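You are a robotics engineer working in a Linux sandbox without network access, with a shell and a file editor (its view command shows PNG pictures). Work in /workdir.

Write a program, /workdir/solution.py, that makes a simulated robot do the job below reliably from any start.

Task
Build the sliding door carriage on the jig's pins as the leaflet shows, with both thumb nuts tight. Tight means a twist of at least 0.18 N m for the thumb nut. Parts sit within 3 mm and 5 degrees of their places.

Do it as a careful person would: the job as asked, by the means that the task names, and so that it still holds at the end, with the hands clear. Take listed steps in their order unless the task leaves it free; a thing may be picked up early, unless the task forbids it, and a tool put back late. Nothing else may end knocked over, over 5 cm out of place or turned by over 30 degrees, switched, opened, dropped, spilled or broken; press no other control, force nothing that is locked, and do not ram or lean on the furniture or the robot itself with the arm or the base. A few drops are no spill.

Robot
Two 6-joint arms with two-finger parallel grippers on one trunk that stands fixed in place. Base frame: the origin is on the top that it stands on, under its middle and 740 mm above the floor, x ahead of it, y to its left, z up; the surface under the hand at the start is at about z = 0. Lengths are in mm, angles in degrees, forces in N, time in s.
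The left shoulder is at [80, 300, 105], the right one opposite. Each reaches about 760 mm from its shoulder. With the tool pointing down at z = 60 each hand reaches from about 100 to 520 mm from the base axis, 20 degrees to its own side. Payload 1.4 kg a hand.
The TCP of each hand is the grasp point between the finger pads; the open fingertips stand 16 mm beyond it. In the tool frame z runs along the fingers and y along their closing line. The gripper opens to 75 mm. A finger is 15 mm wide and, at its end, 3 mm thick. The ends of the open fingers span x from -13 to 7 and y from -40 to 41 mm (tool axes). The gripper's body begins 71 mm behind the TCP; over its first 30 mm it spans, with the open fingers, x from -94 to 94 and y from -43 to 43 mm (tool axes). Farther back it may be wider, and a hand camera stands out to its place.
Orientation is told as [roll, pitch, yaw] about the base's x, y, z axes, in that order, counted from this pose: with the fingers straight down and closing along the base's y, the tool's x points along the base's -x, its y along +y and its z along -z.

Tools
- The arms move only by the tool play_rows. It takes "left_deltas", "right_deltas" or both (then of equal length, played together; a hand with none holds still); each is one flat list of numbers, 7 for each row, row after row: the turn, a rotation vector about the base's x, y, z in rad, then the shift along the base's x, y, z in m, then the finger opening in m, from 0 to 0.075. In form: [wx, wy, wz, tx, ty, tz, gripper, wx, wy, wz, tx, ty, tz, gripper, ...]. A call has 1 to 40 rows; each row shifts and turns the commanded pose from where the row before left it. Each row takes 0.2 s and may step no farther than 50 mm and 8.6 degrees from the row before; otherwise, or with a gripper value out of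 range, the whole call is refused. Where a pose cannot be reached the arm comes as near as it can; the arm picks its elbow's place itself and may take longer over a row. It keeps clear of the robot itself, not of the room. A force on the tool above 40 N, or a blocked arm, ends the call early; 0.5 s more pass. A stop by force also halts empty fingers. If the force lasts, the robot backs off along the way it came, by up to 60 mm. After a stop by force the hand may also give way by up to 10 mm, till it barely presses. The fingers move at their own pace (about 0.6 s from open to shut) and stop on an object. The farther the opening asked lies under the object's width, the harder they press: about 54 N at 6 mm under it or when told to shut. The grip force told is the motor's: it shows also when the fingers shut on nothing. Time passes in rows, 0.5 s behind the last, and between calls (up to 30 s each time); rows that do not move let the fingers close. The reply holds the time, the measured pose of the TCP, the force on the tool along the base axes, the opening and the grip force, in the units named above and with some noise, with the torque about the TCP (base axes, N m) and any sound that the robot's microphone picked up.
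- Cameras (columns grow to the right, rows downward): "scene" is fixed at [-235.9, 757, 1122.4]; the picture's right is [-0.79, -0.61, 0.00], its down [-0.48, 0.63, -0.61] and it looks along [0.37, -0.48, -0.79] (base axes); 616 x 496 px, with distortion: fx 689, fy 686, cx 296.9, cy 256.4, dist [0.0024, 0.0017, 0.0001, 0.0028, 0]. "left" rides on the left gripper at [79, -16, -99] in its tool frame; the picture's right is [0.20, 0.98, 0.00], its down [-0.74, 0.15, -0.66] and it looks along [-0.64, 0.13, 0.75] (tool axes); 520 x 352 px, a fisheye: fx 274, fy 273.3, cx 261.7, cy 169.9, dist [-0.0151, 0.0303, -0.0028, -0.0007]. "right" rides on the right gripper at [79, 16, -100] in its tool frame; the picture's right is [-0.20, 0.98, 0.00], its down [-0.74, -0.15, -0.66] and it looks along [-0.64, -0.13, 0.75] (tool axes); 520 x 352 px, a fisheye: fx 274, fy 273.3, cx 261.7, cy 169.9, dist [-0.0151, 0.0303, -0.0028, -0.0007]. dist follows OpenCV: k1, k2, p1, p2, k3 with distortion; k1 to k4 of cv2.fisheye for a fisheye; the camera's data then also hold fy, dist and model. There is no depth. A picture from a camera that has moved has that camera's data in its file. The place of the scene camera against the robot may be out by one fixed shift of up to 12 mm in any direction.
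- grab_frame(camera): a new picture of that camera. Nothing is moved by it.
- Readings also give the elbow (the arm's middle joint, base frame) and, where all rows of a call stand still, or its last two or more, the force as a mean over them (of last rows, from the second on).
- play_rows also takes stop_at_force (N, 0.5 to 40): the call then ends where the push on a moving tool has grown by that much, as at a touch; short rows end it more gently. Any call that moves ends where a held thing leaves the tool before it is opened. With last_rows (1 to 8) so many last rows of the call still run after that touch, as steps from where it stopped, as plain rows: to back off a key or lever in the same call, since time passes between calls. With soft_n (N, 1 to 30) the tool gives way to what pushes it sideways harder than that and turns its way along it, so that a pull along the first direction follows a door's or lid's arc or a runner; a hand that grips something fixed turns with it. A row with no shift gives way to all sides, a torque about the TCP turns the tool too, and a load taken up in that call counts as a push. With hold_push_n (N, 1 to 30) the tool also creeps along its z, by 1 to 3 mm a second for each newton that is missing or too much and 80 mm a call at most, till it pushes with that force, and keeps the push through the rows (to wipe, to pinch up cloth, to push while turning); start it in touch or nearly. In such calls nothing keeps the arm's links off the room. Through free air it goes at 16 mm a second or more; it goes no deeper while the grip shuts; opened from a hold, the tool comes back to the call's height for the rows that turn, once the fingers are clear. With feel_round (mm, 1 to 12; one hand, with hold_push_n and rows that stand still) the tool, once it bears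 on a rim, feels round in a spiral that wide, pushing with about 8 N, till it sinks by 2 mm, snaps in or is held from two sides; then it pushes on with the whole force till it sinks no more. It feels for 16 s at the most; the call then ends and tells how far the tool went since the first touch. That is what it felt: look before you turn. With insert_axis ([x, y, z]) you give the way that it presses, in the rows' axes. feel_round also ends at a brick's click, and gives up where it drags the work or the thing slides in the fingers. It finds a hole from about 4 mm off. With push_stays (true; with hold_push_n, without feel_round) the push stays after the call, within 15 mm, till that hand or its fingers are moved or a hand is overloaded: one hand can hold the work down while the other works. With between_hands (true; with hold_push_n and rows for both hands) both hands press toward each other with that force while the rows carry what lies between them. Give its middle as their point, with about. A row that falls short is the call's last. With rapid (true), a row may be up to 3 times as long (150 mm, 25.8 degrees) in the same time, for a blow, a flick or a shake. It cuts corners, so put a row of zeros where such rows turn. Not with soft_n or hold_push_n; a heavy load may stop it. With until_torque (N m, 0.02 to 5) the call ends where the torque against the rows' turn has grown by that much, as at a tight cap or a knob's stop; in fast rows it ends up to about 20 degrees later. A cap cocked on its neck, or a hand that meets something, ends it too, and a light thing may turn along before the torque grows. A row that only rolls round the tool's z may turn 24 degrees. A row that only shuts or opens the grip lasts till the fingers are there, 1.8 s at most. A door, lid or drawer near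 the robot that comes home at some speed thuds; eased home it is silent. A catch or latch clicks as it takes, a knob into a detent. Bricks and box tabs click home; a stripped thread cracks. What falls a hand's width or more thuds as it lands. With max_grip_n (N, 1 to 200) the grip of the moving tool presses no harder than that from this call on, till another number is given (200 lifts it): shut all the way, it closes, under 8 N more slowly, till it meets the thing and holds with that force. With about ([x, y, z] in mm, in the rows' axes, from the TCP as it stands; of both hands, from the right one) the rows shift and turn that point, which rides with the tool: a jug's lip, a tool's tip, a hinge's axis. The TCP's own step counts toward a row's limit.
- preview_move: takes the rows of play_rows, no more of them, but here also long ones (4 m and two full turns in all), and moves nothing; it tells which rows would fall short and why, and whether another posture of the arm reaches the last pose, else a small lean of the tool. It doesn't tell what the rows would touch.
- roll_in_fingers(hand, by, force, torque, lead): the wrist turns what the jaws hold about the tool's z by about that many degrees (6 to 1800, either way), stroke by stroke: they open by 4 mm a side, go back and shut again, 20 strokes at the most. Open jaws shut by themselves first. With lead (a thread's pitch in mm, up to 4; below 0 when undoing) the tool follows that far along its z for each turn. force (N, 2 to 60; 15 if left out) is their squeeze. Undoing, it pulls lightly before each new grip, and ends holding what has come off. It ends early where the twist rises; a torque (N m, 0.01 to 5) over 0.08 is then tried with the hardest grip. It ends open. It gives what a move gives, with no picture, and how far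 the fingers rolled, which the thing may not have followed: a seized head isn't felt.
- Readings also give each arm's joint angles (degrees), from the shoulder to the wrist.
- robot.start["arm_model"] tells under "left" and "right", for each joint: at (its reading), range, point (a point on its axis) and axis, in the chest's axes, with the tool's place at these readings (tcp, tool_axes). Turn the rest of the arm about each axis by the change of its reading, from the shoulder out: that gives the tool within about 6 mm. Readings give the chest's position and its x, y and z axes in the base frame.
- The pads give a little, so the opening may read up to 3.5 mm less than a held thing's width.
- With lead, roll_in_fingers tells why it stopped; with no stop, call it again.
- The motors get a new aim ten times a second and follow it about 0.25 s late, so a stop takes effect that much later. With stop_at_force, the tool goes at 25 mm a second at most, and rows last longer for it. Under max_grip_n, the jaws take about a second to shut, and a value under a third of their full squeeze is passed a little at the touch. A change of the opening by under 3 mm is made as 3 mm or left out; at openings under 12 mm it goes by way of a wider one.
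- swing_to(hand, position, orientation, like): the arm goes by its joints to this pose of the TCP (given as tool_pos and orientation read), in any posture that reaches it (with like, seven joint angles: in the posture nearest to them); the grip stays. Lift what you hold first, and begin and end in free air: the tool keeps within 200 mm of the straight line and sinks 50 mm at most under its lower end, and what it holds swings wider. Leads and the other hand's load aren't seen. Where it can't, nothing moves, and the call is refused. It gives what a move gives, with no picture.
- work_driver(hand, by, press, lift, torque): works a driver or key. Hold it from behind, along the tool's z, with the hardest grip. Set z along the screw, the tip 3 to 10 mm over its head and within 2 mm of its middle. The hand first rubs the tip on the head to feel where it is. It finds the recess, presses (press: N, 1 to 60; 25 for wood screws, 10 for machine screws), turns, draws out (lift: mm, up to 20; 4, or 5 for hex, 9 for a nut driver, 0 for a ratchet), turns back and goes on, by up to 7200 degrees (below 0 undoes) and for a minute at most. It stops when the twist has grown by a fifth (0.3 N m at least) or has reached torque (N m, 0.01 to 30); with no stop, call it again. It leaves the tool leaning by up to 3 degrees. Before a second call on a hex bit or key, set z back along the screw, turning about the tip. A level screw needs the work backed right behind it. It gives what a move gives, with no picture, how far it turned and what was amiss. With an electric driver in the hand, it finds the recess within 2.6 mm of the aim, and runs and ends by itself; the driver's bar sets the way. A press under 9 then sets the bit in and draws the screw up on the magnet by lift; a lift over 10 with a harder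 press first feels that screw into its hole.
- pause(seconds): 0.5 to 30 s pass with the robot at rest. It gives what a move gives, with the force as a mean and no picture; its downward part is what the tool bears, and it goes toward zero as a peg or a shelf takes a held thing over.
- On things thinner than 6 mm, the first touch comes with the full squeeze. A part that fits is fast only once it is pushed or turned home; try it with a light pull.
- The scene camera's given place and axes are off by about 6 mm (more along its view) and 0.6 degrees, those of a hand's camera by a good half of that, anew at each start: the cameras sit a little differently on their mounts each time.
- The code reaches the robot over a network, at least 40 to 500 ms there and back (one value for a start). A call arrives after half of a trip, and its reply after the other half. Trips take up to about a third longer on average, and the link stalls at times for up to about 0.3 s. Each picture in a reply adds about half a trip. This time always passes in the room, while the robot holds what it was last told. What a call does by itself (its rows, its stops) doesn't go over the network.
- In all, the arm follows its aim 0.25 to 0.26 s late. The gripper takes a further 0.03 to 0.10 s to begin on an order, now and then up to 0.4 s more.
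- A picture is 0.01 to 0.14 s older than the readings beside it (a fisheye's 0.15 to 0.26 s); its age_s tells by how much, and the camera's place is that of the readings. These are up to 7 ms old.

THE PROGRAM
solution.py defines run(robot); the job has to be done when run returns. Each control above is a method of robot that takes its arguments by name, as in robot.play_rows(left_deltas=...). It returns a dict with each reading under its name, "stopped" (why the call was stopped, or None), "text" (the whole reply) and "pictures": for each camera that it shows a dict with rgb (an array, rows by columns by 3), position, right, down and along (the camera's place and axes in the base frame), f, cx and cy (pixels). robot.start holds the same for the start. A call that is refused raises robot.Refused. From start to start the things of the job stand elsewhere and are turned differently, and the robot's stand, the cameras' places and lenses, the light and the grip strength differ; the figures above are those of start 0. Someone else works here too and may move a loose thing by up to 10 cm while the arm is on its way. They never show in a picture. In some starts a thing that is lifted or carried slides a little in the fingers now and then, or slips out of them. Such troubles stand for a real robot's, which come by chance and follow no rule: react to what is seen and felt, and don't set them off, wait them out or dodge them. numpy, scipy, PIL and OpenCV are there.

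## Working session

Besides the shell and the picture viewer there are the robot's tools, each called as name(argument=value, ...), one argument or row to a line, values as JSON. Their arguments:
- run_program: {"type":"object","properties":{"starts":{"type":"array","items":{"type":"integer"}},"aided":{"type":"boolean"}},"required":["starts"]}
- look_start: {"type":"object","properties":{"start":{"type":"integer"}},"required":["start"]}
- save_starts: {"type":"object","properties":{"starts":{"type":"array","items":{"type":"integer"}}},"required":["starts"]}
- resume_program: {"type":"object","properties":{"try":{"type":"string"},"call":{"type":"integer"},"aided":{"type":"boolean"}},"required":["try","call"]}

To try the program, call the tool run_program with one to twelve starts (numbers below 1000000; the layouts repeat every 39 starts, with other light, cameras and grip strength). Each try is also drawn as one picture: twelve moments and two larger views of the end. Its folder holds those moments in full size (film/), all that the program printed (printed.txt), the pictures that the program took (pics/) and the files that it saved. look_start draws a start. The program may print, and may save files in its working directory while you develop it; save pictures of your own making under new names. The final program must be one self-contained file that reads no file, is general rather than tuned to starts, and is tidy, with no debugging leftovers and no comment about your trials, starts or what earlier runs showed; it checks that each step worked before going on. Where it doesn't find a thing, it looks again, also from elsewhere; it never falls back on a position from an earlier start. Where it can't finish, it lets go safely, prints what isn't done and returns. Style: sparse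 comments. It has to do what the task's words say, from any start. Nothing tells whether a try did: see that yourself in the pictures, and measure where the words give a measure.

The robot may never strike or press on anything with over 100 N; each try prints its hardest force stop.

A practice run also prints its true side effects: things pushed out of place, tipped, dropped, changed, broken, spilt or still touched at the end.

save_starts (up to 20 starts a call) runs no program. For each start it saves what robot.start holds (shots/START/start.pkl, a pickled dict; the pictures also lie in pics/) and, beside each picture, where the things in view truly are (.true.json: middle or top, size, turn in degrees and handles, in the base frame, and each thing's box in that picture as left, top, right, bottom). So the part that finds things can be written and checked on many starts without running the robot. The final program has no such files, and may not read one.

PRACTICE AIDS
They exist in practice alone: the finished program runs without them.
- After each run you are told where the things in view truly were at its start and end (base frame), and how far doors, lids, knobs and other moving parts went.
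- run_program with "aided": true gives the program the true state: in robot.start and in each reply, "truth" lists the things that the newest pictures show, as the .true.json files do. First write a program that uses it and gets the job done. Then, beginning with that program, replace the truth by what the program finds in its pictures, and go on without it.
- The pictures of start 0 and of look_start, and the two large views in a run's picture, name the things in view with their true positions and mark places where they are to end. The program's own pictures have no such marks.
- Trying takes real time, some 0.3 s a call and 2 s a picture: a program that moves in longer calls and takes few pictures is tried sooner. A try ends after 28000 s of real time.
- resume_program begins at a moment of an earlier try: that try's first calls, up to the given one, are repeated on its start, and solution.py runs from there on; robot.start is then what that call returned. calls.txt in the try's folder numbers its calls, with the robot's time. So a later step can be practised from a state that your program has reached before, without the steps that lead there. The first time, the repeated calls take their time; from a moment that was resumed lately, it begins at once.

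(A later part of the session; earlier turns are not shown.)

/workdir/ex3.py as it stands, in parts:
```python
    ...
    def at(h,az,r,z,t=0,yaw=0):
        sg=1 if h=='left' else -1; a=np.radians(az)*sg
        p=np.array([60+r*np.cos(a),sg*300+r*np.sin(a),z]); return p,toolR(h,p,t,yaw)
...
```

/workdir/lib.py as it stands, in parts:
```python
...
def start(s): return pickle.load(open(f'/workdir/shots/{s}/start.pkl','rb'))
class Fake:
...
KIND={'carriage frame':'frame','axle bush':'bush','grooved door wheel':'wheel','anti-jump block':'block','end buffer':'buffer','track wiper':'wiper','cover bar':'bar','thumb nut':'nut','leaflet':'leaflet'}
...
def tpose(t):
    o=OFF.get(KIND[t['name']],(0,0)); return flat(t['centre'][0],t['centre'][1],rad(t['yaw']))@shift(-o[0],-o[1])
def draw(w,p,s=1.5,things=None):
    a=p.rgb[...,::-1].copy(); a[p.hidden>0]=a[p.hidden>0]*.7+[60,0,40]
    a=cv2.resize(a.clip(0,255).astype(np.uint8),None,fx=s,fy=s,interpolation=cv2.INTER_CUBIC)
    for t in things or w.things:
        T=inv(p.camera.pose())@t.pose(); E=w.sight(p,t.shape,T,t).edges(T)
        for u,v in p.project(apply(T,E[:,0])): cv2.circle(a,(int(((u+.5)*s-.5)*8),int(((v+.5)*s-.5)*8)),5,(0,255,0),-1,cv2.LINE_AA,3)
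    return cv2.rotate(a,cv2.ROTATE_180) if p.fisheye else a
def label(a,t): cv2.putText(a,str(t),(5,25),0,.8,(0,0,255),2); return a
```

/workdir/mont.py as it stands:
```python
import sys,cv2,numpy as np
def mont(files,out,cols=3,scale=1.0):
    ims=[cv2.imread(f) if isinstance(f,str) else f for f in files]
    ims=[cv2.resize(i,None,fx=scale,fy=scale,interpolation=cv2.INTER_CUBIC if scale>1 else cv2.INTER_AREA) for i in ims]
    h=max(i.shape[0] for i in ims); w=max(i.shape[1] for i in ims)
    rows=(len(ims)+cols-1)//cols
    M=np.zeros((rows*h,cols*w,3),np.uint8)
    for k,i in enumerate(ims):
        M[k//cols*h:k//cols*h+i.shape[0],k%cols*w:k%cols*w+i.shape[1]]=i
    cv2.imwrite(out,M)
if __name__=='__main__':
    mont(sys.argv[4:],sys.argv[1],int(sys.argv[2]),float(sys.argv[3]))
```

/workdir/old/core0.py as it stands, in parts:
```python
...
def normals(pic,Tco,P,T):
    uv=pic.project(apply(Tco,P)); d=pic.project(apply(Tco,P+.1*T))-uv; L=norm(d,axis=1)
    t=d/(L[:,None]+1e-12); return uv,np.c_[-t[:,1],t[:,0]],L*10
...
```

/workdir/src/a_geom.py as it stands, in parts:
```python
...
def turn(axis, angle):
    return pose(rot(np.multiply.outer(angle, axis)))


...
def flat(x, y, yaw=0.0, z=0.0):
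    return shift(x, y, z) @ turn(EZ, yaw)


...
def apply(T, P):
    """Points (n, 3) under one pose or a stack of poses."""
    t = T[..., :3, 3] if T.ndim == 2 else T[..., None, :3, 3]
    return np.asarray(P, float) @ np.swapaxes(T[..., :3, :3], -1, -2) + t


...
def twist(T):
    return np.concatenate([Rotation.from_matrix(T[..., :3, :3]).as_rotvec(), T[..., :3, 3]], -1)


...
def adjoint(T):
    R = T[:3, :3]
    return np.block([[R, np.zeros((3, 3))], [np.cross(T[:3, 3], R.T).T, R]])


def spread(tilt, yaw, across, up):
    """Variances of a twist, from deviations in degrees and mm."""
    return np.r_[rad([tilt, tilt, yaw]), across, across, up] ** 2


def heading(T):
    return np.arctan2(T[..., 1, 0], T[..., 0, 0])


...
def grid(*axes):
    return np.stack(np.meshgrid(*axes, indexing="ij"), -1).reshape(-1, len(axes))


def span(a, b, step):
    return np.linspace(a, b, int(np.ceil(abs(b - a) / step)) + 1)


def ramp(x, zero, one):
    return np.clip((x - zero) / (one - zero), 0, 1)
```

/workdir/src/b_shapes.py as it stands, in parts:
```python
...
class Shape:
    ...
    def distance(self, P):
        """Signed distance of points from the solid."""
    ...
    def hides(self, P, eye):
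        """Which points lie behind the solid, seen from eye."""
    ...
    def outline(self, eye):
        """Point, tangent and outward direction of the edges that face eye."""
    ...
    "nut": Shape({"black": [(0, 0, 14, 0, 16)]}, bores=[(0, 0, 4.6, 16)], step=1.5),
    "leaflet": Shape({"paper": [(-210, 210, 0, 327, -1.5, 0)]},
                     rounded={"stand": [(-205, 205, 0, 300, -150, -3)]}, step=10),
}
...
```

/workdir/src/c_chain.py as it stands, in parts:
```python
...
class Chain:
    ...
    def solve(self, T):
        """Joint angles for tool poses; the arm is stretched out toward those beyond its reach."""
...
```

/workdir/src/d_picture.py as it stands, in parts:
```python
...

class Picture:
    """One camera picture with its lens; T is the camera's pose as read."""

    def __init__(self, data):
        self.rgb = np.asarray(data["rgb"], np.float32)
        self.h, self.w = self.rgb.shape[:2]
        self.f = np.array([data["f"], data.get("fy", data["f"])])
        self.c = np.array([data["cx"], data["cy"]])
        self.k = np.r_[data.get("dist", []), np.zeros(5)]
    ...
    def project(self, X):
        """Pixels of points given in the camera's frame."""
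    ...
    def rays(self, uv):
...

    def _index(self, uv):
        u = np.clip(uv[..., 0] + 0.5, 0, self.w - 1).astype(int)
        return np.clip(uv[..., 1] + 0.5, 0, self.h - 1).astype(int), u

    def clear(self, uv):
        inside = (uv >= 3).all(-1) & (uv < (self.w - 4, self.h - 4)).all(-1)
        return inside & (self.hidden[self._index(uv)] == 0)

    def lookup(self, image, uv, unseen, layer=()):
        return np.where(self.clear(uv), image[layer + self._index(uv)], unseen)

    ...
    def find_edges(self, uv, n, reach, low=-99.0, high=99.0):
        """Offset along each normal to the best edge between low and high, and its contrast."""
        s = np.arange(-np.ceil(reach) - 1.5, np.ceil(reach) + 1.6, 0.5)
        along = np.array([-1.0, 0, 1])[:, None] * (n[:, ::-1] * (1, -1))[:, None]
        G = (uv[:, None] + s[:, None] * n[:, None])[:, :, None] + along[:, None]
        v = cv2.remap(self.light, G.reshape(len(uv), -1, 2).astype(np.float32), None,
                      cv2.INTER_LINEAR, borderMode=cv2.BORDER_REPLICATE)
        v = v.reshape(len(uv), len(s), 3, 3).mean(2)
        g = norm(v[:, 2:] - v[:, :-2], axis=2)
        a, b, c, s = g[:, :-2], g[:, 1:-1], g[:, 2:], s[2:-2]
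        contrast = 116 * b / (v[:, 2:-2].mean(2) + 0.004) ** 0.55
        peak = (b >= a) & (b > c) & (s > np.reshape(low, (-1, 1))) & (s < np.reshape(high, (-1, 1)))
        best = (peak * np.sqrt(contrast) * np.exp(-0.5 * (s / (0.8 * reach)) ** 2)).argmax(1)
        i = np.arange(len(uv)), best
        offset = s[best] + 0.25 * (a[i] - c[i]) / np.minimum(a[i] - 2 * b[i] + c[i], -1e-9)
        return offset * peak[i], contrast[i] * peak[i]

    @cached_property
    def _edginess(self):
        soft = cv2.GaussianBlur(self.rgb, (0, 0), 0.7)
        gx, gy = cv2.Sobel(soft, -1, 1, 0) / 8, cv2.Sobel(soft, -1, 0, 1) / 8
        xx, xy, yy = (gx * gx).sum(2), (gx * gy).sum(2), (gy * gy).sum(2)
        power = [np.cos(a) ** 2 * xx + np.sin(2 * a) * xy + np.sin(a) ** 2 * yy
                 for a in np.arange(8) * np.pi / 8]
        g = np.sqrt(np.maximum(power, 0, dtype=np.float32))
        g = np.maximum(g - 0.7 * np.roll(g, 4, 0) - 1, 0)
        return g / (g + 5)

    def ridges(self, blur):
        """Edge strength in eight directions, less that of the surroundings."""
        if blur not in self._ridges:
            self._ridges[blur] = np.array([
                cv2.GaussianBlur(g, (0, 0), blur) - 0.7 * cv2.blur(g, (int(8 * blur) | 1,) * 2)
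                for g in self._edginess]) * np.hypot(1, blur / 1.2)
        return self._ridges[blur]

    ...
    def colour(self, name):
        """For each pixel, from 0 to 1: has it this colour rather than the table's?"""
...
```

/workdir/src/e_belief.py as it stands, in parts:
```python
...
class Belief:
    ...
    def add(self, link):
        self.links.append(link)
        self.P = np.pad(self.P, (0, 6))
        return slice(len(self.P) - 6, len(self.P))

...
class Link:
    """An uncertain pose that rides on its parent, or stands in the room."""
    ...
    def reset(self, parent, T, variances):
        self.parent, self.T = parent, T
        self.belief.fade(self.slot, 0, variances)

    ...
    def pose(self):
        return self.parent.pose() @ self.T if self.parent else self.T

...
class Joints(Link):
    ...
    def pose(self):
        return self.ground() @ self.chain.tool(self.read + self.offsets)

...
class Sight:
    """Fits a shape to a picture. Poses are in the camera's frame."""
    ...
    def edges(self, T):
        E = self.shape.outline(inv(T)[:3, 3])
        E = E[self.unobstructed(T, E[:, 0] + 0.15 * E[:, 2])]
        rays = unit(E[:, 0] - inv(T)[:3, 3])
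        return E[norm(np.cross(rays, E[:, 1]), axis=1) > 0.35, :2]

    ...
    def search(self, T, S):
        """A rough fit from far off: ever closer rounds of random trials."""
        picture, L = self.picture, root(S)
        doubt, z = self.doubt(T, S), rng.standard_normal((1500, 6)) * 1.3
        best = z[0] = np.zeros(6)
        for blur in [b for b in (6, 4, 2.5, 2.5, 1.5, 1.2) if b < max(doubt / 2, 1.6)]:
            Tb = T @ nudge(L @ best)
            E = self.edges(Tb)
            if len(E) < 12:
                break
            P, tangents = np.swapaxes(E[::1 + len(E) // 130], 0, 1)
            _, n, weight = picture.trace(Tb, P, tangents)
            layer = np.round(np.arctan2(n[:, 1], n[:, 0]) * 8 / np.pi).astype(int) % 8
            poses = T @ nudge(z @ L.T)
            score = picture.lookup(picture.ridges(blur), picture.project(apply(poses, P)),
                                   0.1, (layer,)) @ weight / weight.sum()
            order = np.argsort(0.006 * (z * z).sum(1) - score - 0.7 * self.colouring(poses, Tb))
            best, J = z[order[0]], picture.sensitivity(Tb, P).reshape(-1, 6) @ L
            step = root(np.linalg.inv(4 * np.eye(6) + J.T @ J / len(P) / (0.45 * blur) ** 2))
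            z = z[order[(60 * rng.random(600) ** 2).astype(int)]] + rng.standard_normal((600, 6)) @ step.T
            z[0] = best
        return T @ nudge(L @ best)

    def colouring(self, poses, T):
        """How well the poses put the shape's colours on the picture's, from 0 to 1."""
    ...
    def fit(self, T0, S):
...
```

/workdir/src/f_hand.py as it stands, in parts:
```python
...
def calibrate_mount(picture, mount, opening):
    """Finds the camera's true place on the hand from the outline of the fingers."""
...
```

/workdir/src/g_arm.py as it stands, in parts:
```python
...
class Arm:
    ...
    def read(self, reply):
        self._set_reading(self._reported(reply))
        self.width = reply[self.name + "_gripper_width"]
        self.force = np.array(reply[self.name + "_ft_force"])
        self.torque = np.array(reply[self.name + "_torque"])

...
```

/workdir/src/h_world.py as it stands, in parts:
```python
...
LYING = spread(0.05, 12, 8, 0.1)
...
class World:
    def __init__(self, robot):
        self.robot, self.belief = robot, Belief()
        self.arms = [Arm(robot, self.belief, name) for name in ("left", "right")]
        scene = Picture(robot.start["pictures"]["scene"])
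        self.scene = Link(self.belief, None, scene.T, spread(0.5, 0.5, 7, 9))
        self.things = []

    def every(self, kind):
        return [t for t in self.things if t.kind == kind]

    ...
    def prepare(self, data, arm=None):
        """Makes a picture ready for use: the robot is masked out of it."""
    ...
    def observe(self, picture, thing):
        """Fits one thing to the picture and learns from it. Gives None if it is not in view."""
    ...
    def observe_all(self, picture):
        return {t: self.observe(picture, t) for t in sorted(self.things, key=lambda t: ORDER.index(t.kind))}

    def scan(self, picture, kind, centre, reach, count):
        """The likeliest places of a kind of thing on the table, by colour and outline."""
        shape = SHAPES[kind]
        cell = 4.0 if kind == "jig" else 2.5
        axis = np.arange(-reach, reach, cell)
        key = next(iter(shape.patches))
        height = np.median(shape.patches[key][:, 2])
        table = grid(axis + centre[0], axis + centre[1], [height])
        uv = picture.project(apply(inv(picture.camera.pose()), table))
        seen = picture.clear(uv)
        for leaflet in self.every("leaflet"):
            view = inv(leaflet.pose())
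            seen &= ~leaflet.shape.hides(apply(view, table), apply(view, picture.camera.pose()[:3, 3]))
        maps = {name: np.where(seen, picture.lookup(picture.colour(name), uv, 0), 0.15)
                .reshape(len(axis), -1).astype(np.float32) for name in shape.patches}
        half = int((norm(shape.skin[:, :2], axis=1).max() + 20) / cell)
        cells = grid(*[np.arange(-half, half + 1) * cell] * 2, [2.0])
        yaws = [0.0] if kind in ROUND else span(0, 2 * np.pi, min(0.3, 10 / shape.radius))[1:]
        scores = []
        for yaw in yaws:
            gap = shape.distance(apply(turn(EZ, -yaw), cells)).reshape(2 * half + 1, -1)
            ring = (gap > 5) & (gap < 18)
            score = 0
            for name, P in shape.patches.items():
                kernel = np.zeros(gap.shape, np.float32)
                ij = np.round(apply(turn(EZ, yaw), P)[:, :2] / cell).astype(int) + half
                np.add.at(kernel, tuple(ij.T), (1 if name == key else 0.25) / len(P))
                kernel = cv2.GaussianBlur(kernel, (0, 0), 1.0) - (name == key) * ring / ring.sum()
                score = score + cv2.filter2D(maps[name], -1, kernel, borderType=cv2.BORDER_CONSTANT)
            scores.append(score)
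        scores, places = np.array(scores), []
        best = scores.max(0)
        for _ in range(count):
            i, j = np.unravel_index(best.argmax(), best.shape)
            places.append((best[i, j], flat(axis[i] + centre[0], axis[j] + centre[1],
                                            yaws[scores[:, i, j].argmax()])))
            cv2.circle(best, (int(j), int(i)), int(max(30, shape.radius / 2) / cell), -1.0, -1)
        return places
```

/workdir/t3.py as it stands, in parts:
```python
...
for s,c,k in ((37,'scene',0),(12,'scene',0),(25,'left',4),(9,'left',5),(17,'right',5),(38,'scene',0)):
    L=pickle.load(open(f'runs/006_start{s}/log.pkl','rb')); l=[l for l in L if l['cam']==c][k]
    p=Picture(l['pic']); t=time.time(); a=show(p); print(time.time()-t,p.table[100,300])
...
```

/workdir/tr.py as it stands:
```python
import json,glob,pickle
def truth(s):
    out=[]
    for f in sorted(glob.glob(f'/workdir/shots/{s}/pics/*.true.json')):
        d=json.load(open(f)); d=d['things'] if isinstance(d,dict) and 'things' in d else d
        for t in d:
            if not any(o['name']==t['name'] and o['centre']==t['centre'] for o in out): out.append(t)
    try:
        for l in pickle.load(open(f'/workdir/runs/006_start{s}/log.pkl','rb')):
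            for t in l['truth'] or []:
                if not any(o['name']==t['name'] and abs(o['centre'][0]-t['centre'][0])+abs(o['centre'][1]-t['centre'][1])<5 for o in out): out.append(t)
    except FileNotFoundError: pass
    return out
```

View /workdir/v/c.png

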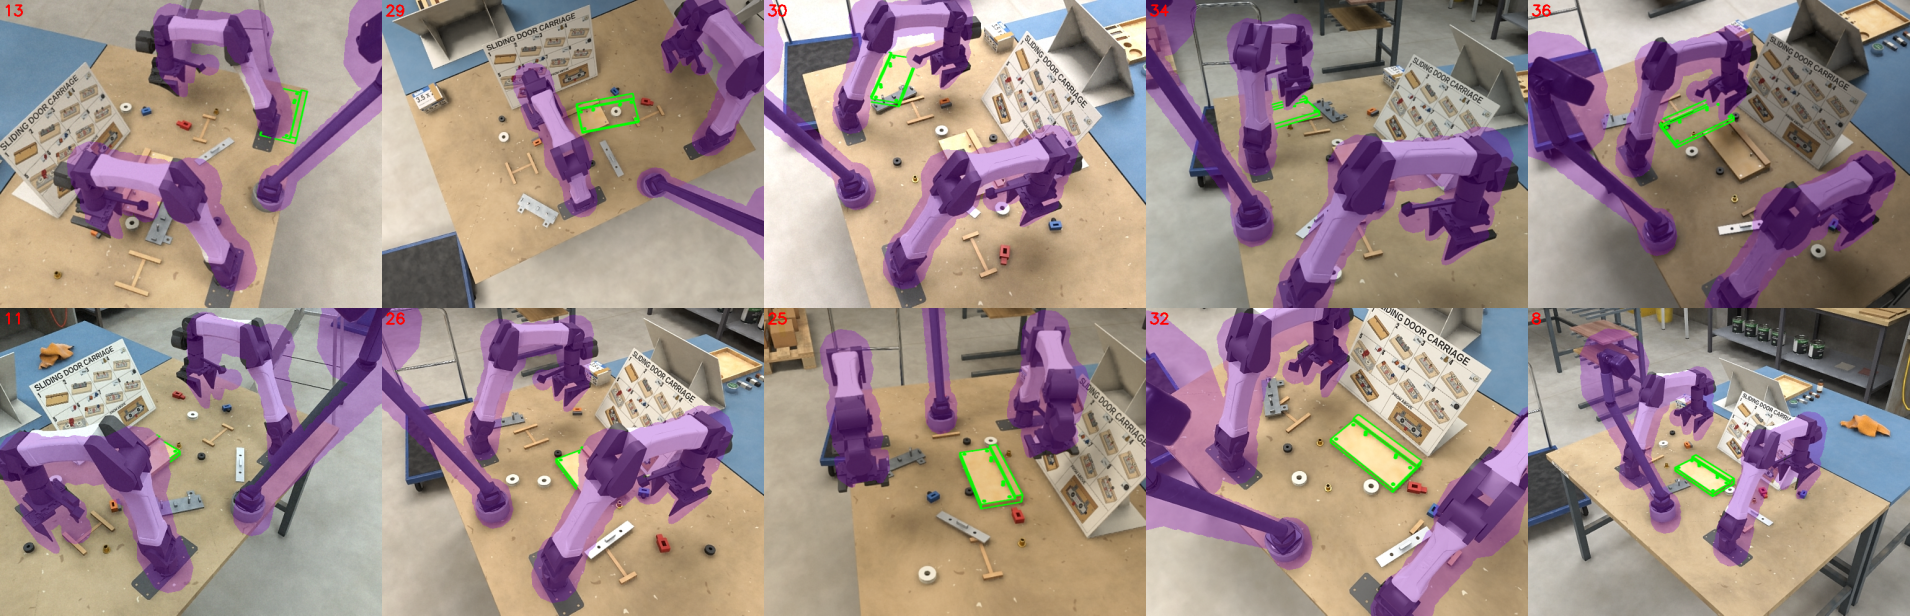

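```bash
cd /workdir && python3 - <<'E'
s=open('src/d_picture.py').read()
a=s.index('    @cached_property\n    def _edginess'); b=s.index('    @cached_property\n    def table')
s=s[:a]+'''    def ridges(self, blur):
        if blur not in self._ridges:
            self._ridges[blur] = ridges(self.rgb, blur)
        return self._ridges[blur]

'''+s[b:]
s=s.replace('''class Picture:''','''def ridges(rgb, blur):
    """Edge strength in eight directions, less that of the surroundings."""
    soft = cv2.GaussianBlur(rgb, (0, 0), 0.7)
    gx, gy = cv2.Sobel(soft, -1, 1, 0) / 8, cv2.Sobel(soft, -1, 0, 1) / 8
    xx, xy, yy = (cv2.transform(p, np.ones((1, 3))) for p in (gx * gx, gx * gy, gy * gy))
    power = np.float32([(xx + yy) / 2 + np.cos(a) * (xx - yy) / 2 + np.sin(a) * xy
                        for a in np.float32(np.arange(8) * np.pi / 4)])
    g = np.sqrt(np.maximum(power, 0))
    g = np.maximum(g - 0.7 * np.roll(g, 4, 0) - 1, 0)
    return np.array([cv2.GaussianBlur(e, (0, 0), blur) - 0.7 * cv2.blur(e, (int(8 * blur) | 1,) * 2)
                     for e in g / (g + 5)]) * np.float32(np.hypot(1, blur / 1.2))


def direction(normals):
    return np.round(np.arctan2(normals[..., 1], normals[..., 0]) * 8 / np.pi).astype(int) % 8


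class Picture:''')
s=s.replace('''    def _index(self''','''    def resample(self, image, uv):
        return cv2.remap(image, uv.astype(np.float32), None, cv2.INTER_LINEAR,
                         borderMode=cv2.BORDER_REPLICATE)

    def _index(self''')
s=s.replace('''        v = cv2.remap(self.light, G.reshape(len(uv), -1, 2).astype(np.float32), None,
                      cv2.INTER_LINEAR, borderMode=cv2.BORDER_REPLICATE)
        v = v.reshape(len(uv), len(s), 3, 3).mean(2)
''','''        v = self.resample(self.light, G.reshape(len(uv), -1, 2)).reshape(len(uv), -1, 3, 3).mean(2)
''')
open('src/d_picture.py','w').write(s)
for f in('src/e_belief.py','src/f_hand.py'):
    s=open(f).read()
    import re
    s=re.sub(r" *layer = np.round\(np.arctan2\(n\[:, 1\], n\[:, 0\]\) \* 8 / np.pi\).astype\(int\) % 8\n","",s).replace("(layer,)","(direction(n),)")
    open(f,'w').write(s)
s=open('src/h_world.py').read()
a=s.index('    def scan(')
s=s[:a]+'''    def scan(self, picture, kind, centre, reach, count):
        """The likeliest places of a kind of thing on the table, by colour and outline."""
        shape, eye = SHAPES[kind], picture.camera.pose()
        cell = 4.0 if kind == "jig" else 2.5
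        axis, key = np.arange(-reach, reach, cell), next(iter(shape.patches))
        height, size = np.median(shape.patches[key][:, 2]), (len(axis), len(axis))
        plane = grid(axis + centre[1], axis + centre[0], [height])[:, [1, 0, 2]]
        uv = picture.project(apply(inv(eye), plane))
        seen = picture.clear(uv)
        for leaflet in self.every("leaflet"):
            view = inv(leaflet.pose())
            seen[seen] = ~leaflet.shape.hides(apply(view, plane[seen]), apply(view, eye[:3, 3]))
        uv, seen = uv.reshape(size + (2,)), seen.reshape(size)
        colours = {name: np.where(seen, picture.resample(picture.colour(name), uv), np.float32(0.15))
                   for name in shape.patches}
        lines = ridges(picture.resample(picture.rgb, uv), 1.2) * seen
        rim = shape.edges[(np.abs(shape.edges[:, 0, 2] - height) < 3) & (shape.edges[:, 1, 2] == 0)]
        half = int((norm(shape.skin[:, :2], axis=1).max() + 20) / cell)
        around = grid(*[np.arange(-half, half + 1) * cell] * 2, [2.0])
        around = around[np.abs(shape.distance(around) - 11) < 6]

        def mean_under(image, P):
            kernel = np.zeros((2 * half + 1,) * 2, np.float32)
            np.add.at(kernel, tuple((np.round(P[:, 1::-1] / cell).astype(int) + half).T), 1 / len(P))
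            return cv2.filter2D(image, -1, kernel, borderType=cv2.BORDER_CONSTANT)

        yaws = [0.0] if kind in ROUND else span(0, 2 * np.pi, min(0.3, 10 / shape.radius))[1:]
        scores = np.zeros((len(yaws),) + size, np.float32)
        for score, T in zip(scores, turn(EZ, yaws)):
            score -= mean_under(colours[key], apply(T, around))
            for name, P in shape.patches.items():
                score += mean_under(colours[name], apply(T, P)) * (1 if name == key else 0.25)
            layers = direction(apply(T, np.cross(EZ, rim[:, 1])))
            for k in set(layers):
                score += mean_under(lines[k], apply(T, rim[layers == k, 0])) * np.mean(layers == k) * LINES[kind]
        best, places = scores.max(0), []
        for _ in range(count):
            i, j = np.unravel_index(best.argmax(), size)
            places.append((best[i, j], flat(axis[j] + centre[0], axis[i] + centre[1],
                                            yaws[scores[:, i, j].argmax()])))
            cv2.circle(best, (int(j), int(i)), int(max(30, shape.radius / 2) / cell), -1.0, -1)
        return places

    def find_leaflet(self, picture):
        """Tries every place on the table for a printed sheet that leans back."""
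        shape, view = SHAPES["leaflet"], inv(picture.camera.pose())
        x, y, yaw = grid(span(50, 800, 25), span(-600, 600, 25), span(0, 2 * np.pi, 0.17)[1:]).T
        feet = flat(x, y, yaw)
        feet = feet[inv(view @ feet @ LEANING)[:, 2, 3] > 100]
        busy = cv2.blur(picture.ridges(1.2).max(0), (15, 15))
        paper = picture.colour("paper")
        printed = cv2.blur(paper, (7, 7)) * ramp(cv2.dilate(busy, np.ones((9, 9))), 0.05, 0.2)
        sheet = apply(LEANING, grid(span(-195, 195, 56), span(12, 315, 61), [0]))
        beside = apply(LEANING, np.vstack([grid([-245, 245], span(20, 310, 60), [0]),
                                           grid(span(-190, 190, 64), [360], [0])]))
        before = grid(span(-190, 190, 48), [-25], [0])

        def mean_at(image, P, unseen):
            return picture.lookup(image, picture.project(apply(view @ feet, P)), unseen).mean(1)

        score = (mean_at(printed, sheet, 0.2) - 0.6 * mean_at(printed, beside, 0.2)
                 + 0.3 * mean_at(picture.colour("table"), before, 0.5))
        fits, sight = [], Sight(picture, shape)
        A = adjoint(inv(LEANING))
        S = A @ np.diag(spread(0.5, 6, 18, 5)) @ A.T
        for _ in range(4):
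            foot = feet[score.argmax()]
            T, _, support = sight.fit(view @ foot @ LEANING, S)
            fits.append((support + score.max(), support, inv(view) @ T @ inv(LEANING)))
            score[norm(feet[:, :3, 3] - foot[:3, 3], axis=1) < 45] = -1
        return max(fits, key=lambda f: f[0])


'''
s=s.replace('ORDER = ','LEANING = turn(EX, rad(54))\nLINES = {k: 2.0 if k == "jig" else 0.7 for k in SHAPES}\nORDER = ')
open('src/h_world.py','w').write(s)
E
cat > t5.py <<'E'
from lib import *
ims=[];J={}
for s in range(40):
    w=World(Fake(s)); p=w.prepare(w.robot.start['pictures']['scene']); t=time.time()
    sc,sup,F=w.find_leaflet(p); lf=[tpose(t) for t in truth(s) if t['name']=='leaflet']; e=twist(inv(lf[0])@F) if lf else np.zeros(6)
    w.add('leaflet',F@LEANING,LYING); t1=time.time()-t
    C=w.scan(p,'jig',(350,0),560,2); out=[]
    for sc2,T in C:
        for flip in (0,np.pi):
            Tc=inv(p.camera.pose())@T@flat(0,-17)@turn(EZ,flip)@flat(0,17); sg=Sight(p,SHAPES['jig']); G,H,sup2=sg.fit(Tc,np.diag(spread(.4,5,12,6)))
            out.append((sup2,sc2,p.camera.pose()@G,len(sg.edges(G))))
    out.sort(key=lambda o:-o[0]); T=out[0][2]; w.add('jig',T,LYING); J[s]=T
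    print(s,'leaf %.2f %.2f'%(sc-sup,sup),deg(e[:3]).round(0),e[3:].round(),'jig',np.array([o[:2] for o in out[:2]]).ravel(),out[0][3],T[:2,3].round(),deg(heading(T)).round(),round(t1,1),round(time.time()-t,1))
    ims.append(label(draw(w,p,1),s))
pickle.dump(J,open('jigs.pkl','wb')); pickle.dump(ims,open('v/ims.pkl','wb'))
E
python3 t5.py
```

```text
0 leaf 0.66 0.36 [ 0. -0. 60.] [290. 118.  -1.] jig [0.82 0.63 0.49 0.58] 223 [375.  20.] -90.0 1.0 3.7
1 leaf 0.78 0.64 [1. 1. 1.] [ -5. -42.  -7.] jig [0.91 1.69 0.57 0.99] 626 [371. -81.] -90.0 1.0 3.9
2 leaf 0.66 0.63 [ 1. -1.  0.] [-6. -2. -1.] jig [0.82 1.34 0.63 1.34] 559 [375. 275.] -90.0 1.0 3.9
3 leaf 0.66 0.69 [0. 0. 0.] [ 10. -36.  -0.] jig [0.92 1.15 0.61 1.04] 401 [385.  61.] -91.0 0.9 3.7
4 leaf 0.74 0.58 [ 1.  0. -1.] [-11. -41.   9.] jig [0.91 1.58 0.57 0.96] 627 [ 378. -125.] -90.0 0.9 3.9
5 leaf 0.73 0.68 [ -0.  -0. 179.] [ 17. 181.   0.] jig [0.89 0.93 0.64 0.93] 292 [374. -44.] -91.0 1.0 4.0
6 leaf 0.56 0.54 [-0. -0. 60.] [322. 192.  -3.] jig [0.83 0.82 0.6  0.72] 292 [380.  25.] -90.0 0.8 4.0
7 leaf 0.71 0.53 [ 0. -0.  5.] [ 4. -3.  5.] jig [0.96 1.5  0.62 1.  ] 623 [374.  75.] -90.0 0.9 4.1
8 leaf 0.63 0.48 [ -0.  -0. -58.] [-275.  131.   -1.] jig [0.89 1.56 0.66 0.93] 624 [295. 106.] -90.0 0.8 4.3
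9 leaf 0.66 0.63 [ 1. -1. -0.] [ -0. -37. -10.] jig [0.88 0.84 0.48 0.73] 360 [381.  72.] -90.0 1.2 4.5
10 leaf 0.72 0.77 [-0. -1. -1.] [ -0. -22.  -8.] jig [0.9  1.44 0.57 0.92] 501 [388.  70.] -90.0 1.0 4.5
11 leaf 0.70 0.59 [ 0. -1. -0.] [10.  9.  4.] jig [0.41 0.42 0.4  0.43] 289 [387. 371.] 0.0 1.0 4.6
12 leaf 0.73 0.71 [-1. -0.  2.] [-30.  21. -26.] jig [0.88 1.46 0.82 0.89] 624 [390.  83.] -90.0 1.0 4.7
13 leaf 0.57 0.61 [ 0.  1. -0.] [-23. -18.  -6.] jig [0.34 0.67 0.31 0.67] 481 [ 715. -473.] -1.0 1.1 4.5
14 leaf 0.69 0.46 [-0.  0. 54.] [257.  82.   0.] jig [0.88 1.33 0.55 1.  ] 469 [323. -62.] -90.0 1.0 4.4
15 leaf 0.70 0.67 [0. 0. 1.] [ 12. -17.  -5.] jig [0.9  1.23 0.6  0.94] 437 [387. -44.] -89.0 1.1 4.3
16 leaf 0.68 0.65 [ 0.  0. -0.] [ -1. -49.  -3.] jig [0.77 1.15 0.63 0.78] 484 [ 373. -237.] -90.0 1.0 4.2
17 leaf 0.67 0.56 [ 0. -1. -2.] [-21.  -7.  -7.] jig [0.86 1.15 0.58 1.15] 623 [366. 174.] -90.0 0.9 4.1
18 leaf 0.70 0.73 [-0.  0.  0.] [-79.  15. -16.] jig [0.87 1.17 0.58 1.17] 622 [384. 189.] -90.0 0.9 4.0
19 leaf 0.59 0.41 [  0.  -0. 103.] [192.  70.   6.] jig [0.9  1.21 0.54 0.83] 607 [385. 268.] -91.0 1.0 4.2
20 leaf 0.71 0.74 [0. 0. 0.] [  7. -32.  -6.] jig [0.94 1.46 0.64 0.85] 624 [375. -37.] -90.0 1.0 4.0
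21 leaf 0.74 0.64 [ 0. -0. -1.] [ 30. -23.   4.] jig [0.92 1.63 0.65 1.01] 627 [384. -55.] -90.0 1.0 3.9
22 leaf 0.75 0.68 [0. 0. 1.] [ 10. -21.  -5.] jig [0.84 1.18 0.56 0.88] 392 [394. -35.] -90.0 0.9 3.8
23 leaf 0.77 0.74 [0. 0. 0.] [ -2. -30.  -9.] jig [0.83 1.3  0.6  0.97] 447 [381. -28.] -90.0 1.0 3.8
24 leaf 0.71 0.67 [-0.  0.  1.] [  4. -12.  -3.] jig [0.91 1.56 0.69 0.97] 626 [ 396. -125.] -90.0 0.9 3.7
25 leaf 0.60 0.53 [ 0. -0.  1.] [101.  -2.  -0.] jig [0.77 1.69 0.57 1.69] 626 [336.  79.] 0.0 0.9 3.8
26 leaf 0.53 0.75 [-0. -1.  0.] [-28. -28.  -9.] jig [0.9  0.61 0.49 0.61] 145 [332. -17.] -89.0 0.8 3.6
27 leaf 0.71 0.69 [1. 1. 1.] [  3. -36.  -1.] jig [0.89 0.55 0.69 0.55] 219 [379.  63.] -90.0 1.0 3.7
28 leaf 0.77 0.57 [1. 0. 1.] [-2. -7.  1.] jig [0.86 1.23 0.59 0.8 ] 623 [379. 168.] -90.0 0.8 3.7
29 leaf 0.60 0.77 [ 0. -0. -0.] [  5. -45.  -7.] jig [0.85 0.61 0.53 0.64] 310 [370. 167.] -90.0 1.0 3.8
30 leaf 0.71 0.47 [ 0. -0.  0.] [ -1. -10.  -0.] jig [0.47 0.69 0.4  0.69] 446 [-15. 436.] 90.0 0.9 3.7
31 leaf 0.76 0.75 [-0.  0. -1.] [-12. -30.  -7.] jig [0.81 1.57 0.57 1.57] 580 [389.  82.] -90.0 1.0 3.8
32 leaf 0.86 0.72 [ 1. -1. -1.] [-15.  -3.  12.] jig [0.93 1.72 0.58 0.99] 627 [379.  37.] -91.0 0.9 3.8
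33 leaf 0.68 0.78 [-0. -1.  0.] [-16. -29.  -7.] jig [0.87 1.28 0.63 0.98] 409 [328. -14.] -90.0 0.8 3.7
34 leaf 0.62 0.77 [0. 0. 0.] [0. 0. 0.] jig [0.62 0.35 0.44 0.35] 288 [  12. -154.] -90.0 0.8 3.7
35 leaf 0.46 0.48 [-0.  0.  0.] [ 81. -40.  -3.] jig [0.78 0.69 0.4  0.69] 207 [383. -18.] -90.0 0.9 3.8
36 leaf 0.74 0.56 [ 0. -0.  2.] [  9. -25.  -6.] jig [0.87 1.13 0.37 1.13] 627 [390. 172.] -90.0 1.0 3.8
37 leaf 0.56 0.91 [-1.  0. -0.] [ 73.  15. -18.] jig [0.87 1.09 0.56 1.09] 621 [370. 264.] -90.0 0.8 3.6
38 leaf 0.53 0.94 [0. 0. 0.] [-13.   5.   1.] jig [0.87 1.61 0.69 1.01] 627 [373. -79.] -180.0 0.8 3.7
39 leaf 0.63 0.34 [-0.  0. 60.] [267.  69.  -0.] jig [0.8  0.68 0.46 0.61] 280 [374.  16.] -90.0 0.9 3.5
```

```bash
cd /workdir && cat > t4.py <<'E'
from lib import *
def tri(obs):
    A=np.zeros((3,3));b=np.zeros(3)
    for s,uv in obs:
        p=Picture(start(s)['pictures']['scene']); T=inv([tpose(t) for t in truth(s) if t['name']=='leaflet'][0])@p.T
        d=T[:3,:3]@p.rays(np.array(uv)); M=np.eye(3)-np.outer(d,d); A+=M; b+=M@T[:3,3]
    return np.linalg.solve(A,b)
print(tri([(0,(82,122)),(1,(92,153)),(9,(377,19)),(19,(448,85)),(30,(424,49))]),tri([(0,(232,21)),(1,(229,33)),(9,(541,124)),(30,(544,185))]))
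print(tri([(0,(165,249)),(1,(173,262)),(9,(319,141)),(19,(390,209)),(30,(351,158))]),tri([(0,(290,140)),(1,(286,145)),(9,(451,248)),(19,(553,305)),(30,(445,297))]))
E
python3 t4.py
```

```text
[-206.64  148.4   262.25] [208.27 142.91 260.71]
[-205.59   -2.53    2.19] [211.35  -3.49   2.15]
```

```bash
cd /workdir && sed -i 's/(-210, 210, 0, 327, -1.5, 0)/(-210, 210, 0, 302, -1.5, 0)/; s/(-205, 205, 0, 300, -150, -3)/(-205, 205, 0, 270, -150, -3)/' src/b_shapes.py && sed -i 's/rad(54)/rad(60)/; s/span(12, 315, 61)/span(12, 290, 56)/; s/span(20, 310, 60)/span(20, 290, 55)/; s/\[360\], \[0\]/[330], [0]/; s/for _ in range(4):/for _ in range(8):/' src/h_world.py && python3 - <<'E'
s=open('/workdir/src/h_world.py').read()
s=s.replace("score[norm(feet[:, :3, 3] - foot[:3, 3], axis=1) < 45] = -1","score[norm(twist(inv(foot) @ feet) * [0, 0, 150, 1, 1, 0], axis=1) < 50] = -1")
open('/workdir/src/h_world.py','w').write(s)
E
cat > t6.py <<'E'
from lib import *
ims=[]
for s in range(40):
    w=World(Fake(s)); p=w.prepare(w.robot.start['pictures']['scene']); t=time.time()
    sc,sup,F=w.find_leaflet(p); lf=[tpose(t) for t in truth(s) if t['name']=='leaflet']; e=twist(inv(lf[0])@F) if lf else np.zeros(6)
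    w.add('leaflet',F@LEANING,LYING); t1=time.time()-t
    print(s,'%.2f %.2f'%(sc-sup,sup),deg(e[2]).round(0),e[3:5].round(),end=' | ')
    ims.append(label(draw(w,p,1),s))
pickle.dump(ims,open('v/ims.pkl','wb'))
E
python3 t6.py
```

```text
0 0.69 0.98 -0.0 [ 0. -4.] | 1 0.87 0.98 0.0 [ 1. -8.] | 2 0.65 0.90 1.0 [-4. -3.] | 3 0.71 0.96 -1.0 [12.  2.] | 4 0.73 0.99 -1.0 [-4.  0.] | 5 0.68 0.91 -1.0 [13. -4.] | 6 0.64 0.57 60.0 [322. 194.] | 7 0.71 0.98 0.0 [-8. -2.] | 8 0.59 0.65 -1.0 [-189.   21.] | 9 0.72 0.98 0.0 [-5.  4.] | 10 0.72 0.97 0.0 [-1. 12.] | 11 0.70 0.96 -1.0 [ 7. 35.] | 12 0.76 0.94 1.0 [-18.  15.] | 13 0.61 0.98 -0.0 [-18.  18.] | 14 0.66 0.98 0.0 [-14.  -5.] | 15 0.75 0.97 -0.0 [10.  6.] | 16 0.70 0.98 -0.0 [10. -4.] | 17 0.74 0.94 0.0 [-15.  -4.] | 18 0.75 0.96 -0.0 [-27.   2.] | 19 0.59 0.97 -1.0 [ 3. 10.] | 20 0.74 0.94 0.0 [ 7. -5.] | 21 0.72 0.95 -1.0 [28.  3.] | 22 0.87 0.98 1.0 [15. 15.] | 23 0.82 0.99 -0.0 [-2.  2.] | 24 0.79 0.93 1.0 [ 4. 19.] | 25 0.64 0.96 1.0 [ 7. -0.] | 26 0.55 0.96 1.0 [-25.   6.] | 27 0.78 0.98 -0.0 [8. 0.] | 28 0.82 0.96 0.0 [-1.  3.] | 29 0.60 0.98 -0.0 [ 4. -9.] | 30 0.64 0.81 -1.0 [ -1. -13.] | 31 0.75 0.98 -0.0 [-11.  11.] | 32 0.82 0.97 -1.0 [-16.   3.] | 33 0.70 0.97 2.0 [-16.   0.] | 34 0.61 0.96 0.0 [0. 0.] | 35 0.46 0.98 0.0 [-4.  8.] | 36 0.81 0.94 1.0 [ 1. 13.] | 37 0.56 0.94 -0.0 [11. -7.] | 38 0.51 0.92 -0.0 [-14.   5.] | 39 0.65 0.98 -1.0 [ 5. -5.] | 
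```

```bash
cd /workdir && python3 - <<'E'
s=open('/workdir/src/h_world.py').read()
a=s.index("        fits, sight = [], Sight(picture, shape)")
s=s[:a]+'''        sight, A = Sight(picture, shape), adjoint(inv(LEANING))
        for _ in range(40):
            foot = feet[score.argmax()]
            T, _, support = sight.fit(view @ foot @ LEANING, A @ np.diag(spread(0.5, 6, 22, 5)) @ A.T)
            if support > 0.78 and sight.colouring(T, T) > 0.2 and len(sight.edges(T)) > 60:
                self.plant("leaflet", picture, T)
                return True
            score[norm(twist(inv(foot) @ feet) * [0, 0, 150, 1, 1, 0], axis=1) < 50] = -1
        return False

    def plant(self, kind, picture, T):
        """Enters a thing that the picture shows at T."""
        T = picture.camera.pose() @ T
        if kind == "leaflet":
            T = T @ inv(LEANING)
            foot = Link(self.belief, None, flat(*T[:2, 3], heading(T)), spread(0.1, 3, 25, 1))
            thing = self.add(kind, LEANING, spread(0.3, 0.1, 0.1, 1), foot)
        else:
            eye = picture.camera.pose()[:3, 3]
            c = apply(T, SHAPES[kind].centre)
            p = T[:3, 3] + (c - eye) * T[2, 3] / (eye[2] - c[2])
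            thing = self.add(kind, flat(*p[:2], heading(T)), LYING)
        self.observe(picture, thing)
        return thing


'''
open('/workdir/src/h_world.py','w').write(s)
E
cat > t7.py <<'E'
from lib import *
J=pickle.load(open('jigs.pkl','rb'))
def replay(s,d,verbose=True):
    w=World(Fake(s)); L=pickle.load(open(f'runs/{d}/log.pkl','rb')); A={a.name:a for a in w.arms}
    for a in w.arms: a.camera.T=calibrate_mount(Picture(w.robot.start['pictures'][a.name]),a.given_mount,75)[0]
    p=w.prepare(w.robot.start['pictures']['scene']); w.find_leaflet(p)
    for t in truth(s):
        if t['name'] in KIND and t['name']!='leaflet' and t['tilt']==0 and t['foot_top_z'][0]<2: w.add(KIND[t['name']],tpose(t),spread(.05,1,.5,.1))
    for t in w.things:
        if t.kind in ROUND: t.reset(None,t.T,spread(.05,0,.5,.1))
    def get(l):
        for a in w.arms: a.read(l['st'])
        return w.prepare(l['pic'],A.get(l['cam']))
    p=get([l for l in L if l['cam']=='scene'][0]); w.observe_all(p)
    if s==30: J[s]=flat(365,-20,-np.pi/2)
    w.add('jig',flat(*J[s][:2,3],heading(J[s])),spread(.05,2,15,.1))
    out=[]
    for l in sorted(L,key=lambda l:{'':0,'jig':1}.get(l['tag'],2))*1:
        p=get(l); t=time.time(); r=w.observe_all(p); t=time.time()-t
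        if verbose: print(l['cam'][0],l['tag'],'%.1fs'%t,' '.join('%s:%.2f/%.0f/%.1f'%(k.kind[:3],*k.debug[:3]) for k,v in r.items() if v is not None))
        out.append((l,p,p.camera.pose(),r,draw(w,p)))
    return w,out
if __name__=='__main__':
    s=int(sys.argv[1]); w,out=replay(s,f'006_start{s}')
    for a in w.arms: print(deg(a.joints.offsets),a.joints.parent.T[:3,3]-a.chain.base,twist(a.flange.T))
    mont([o[4] for o in out[2:8]],'v/a.png',3,.8)
E
python3 t7.py 9
```

```text
s  0.4s jig:0.88/0/9.3 bar:0.89/0/0.3 blo:0.90/0/0.4 buf:0.89/0/0.4 whe:0.73/0/0.4 nut:0.65/0/0.4 bus:0.52/0/0.4 lea:0.99/0/0.3
s  0.2s jig:0.81/0/0.4 bar:0.87/0/0.3 blo:0.91/0/0.3 buf:0.89/0/0.3 bus:0.53/0/0.4 lea:0.97/0/0.3
l jig 0.5s jig:0.91/0/32.3 blo:0.94/1/1.0 whe:0.75/1/1.5 whe:0.85/0/0.5 nut:0.59/0/0.5 bus:0.64/0/0.6 lea:0.80/12/0.9
l jig 0.1s jig:0.90/3/2.4 whe:0.85/0/0.7 lea:0.70/2/0.9
l jig 0.1s jig:0.89/5/2.0 bar:0.93/0/0.7 blo:0.94/1/0.5 wip:0.89/1/1.3 bus:0.68/0/0.4 lea:0.97/5/0.8
r jig 0.4s jig:0.92/0/34.7 wip:0.75/1/0.8 whe:0.87/0/0.7 whe:0.69/0/0.7 lea:0.78/10/0.7
r jig 0.1s jig:0.93/0/3.2 wip:0.82/1/0.7 nut:0.72/1/1.0 lea:0.97/1/0.9
r jig 0.1s jig:0.86/2/2.4 blo:0.86/3/0.8 whe:0.80/0/0.6 lea:0.78/2/0.6
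l ring 0.0s 
l ring 0.1s whe:0.75/0/3.6
l ring 0.1s jig:0.87/6/1.5 blo:0.87/1/0.5 wip:0.87/0/0.4
l ring 0.2s jig:0.84/4/1.1 bar:0.85/0/0.7 blo:0.93/0/0.4 wip:0.95/1/0.4 buf:0.93/0/0.5 whe:0.79/1/0.6 nut:0.71/0/0.7 bus:0.69/0/0.8 bus:0.64/0/0.4
l ring 0.2s jig:0.95/4/1.1 bar:0.74/2/0.7 wip:0.90/0/0.4 buf:0.92/1/0.5 whe:0.77/0/0.5 nut:0.67/0/0.5 bus:0.67/0/0.5 lea:0.97/0/0.5
r ring 0.0s 
r ring 0.2s nut:0.72/0/5.1
r ring 0.1s jig:0.77/1/1.7 bar:0.93/0/1.2 whe:0.80/0/0.5 nut:0.61/1/0.5 bus:0.70/0/0.6 lea:0.86/0/0.5
r ring 0.2s jig:0.74/3/1.1 bar:0.79/2/0.8 blo:0.87/0/0.3 wip:0.73/0/0.3 buf:0.92/4/0.4 nut:0.74/0/0.4 nut:0.53/0/0.5 bus:0.65/0/0.4 bus:0.69/0/0.4
r ring 0.1s bar:0.78/1/1.3 buf:0.92/0/0.5 whe:0.74/1/0.5 nut:0.67/0/0.5 nut:0.66/0/0.5 bus:0.56/0/0.4 bus:0.66/0/0.4
[0.89 0.59 0.83 0.81 2.63 1.2 ] [ 8.86 -0.2   2.93] [ 0.   -0.   -0.    1.38  0.41 -0.55]
[ 0.08  0.43  0.42 -2.9   0.59  2.39] [-8.52 -2.23  5.76] [-0.    0.    0.    1.49  0.07 -0.41]
```

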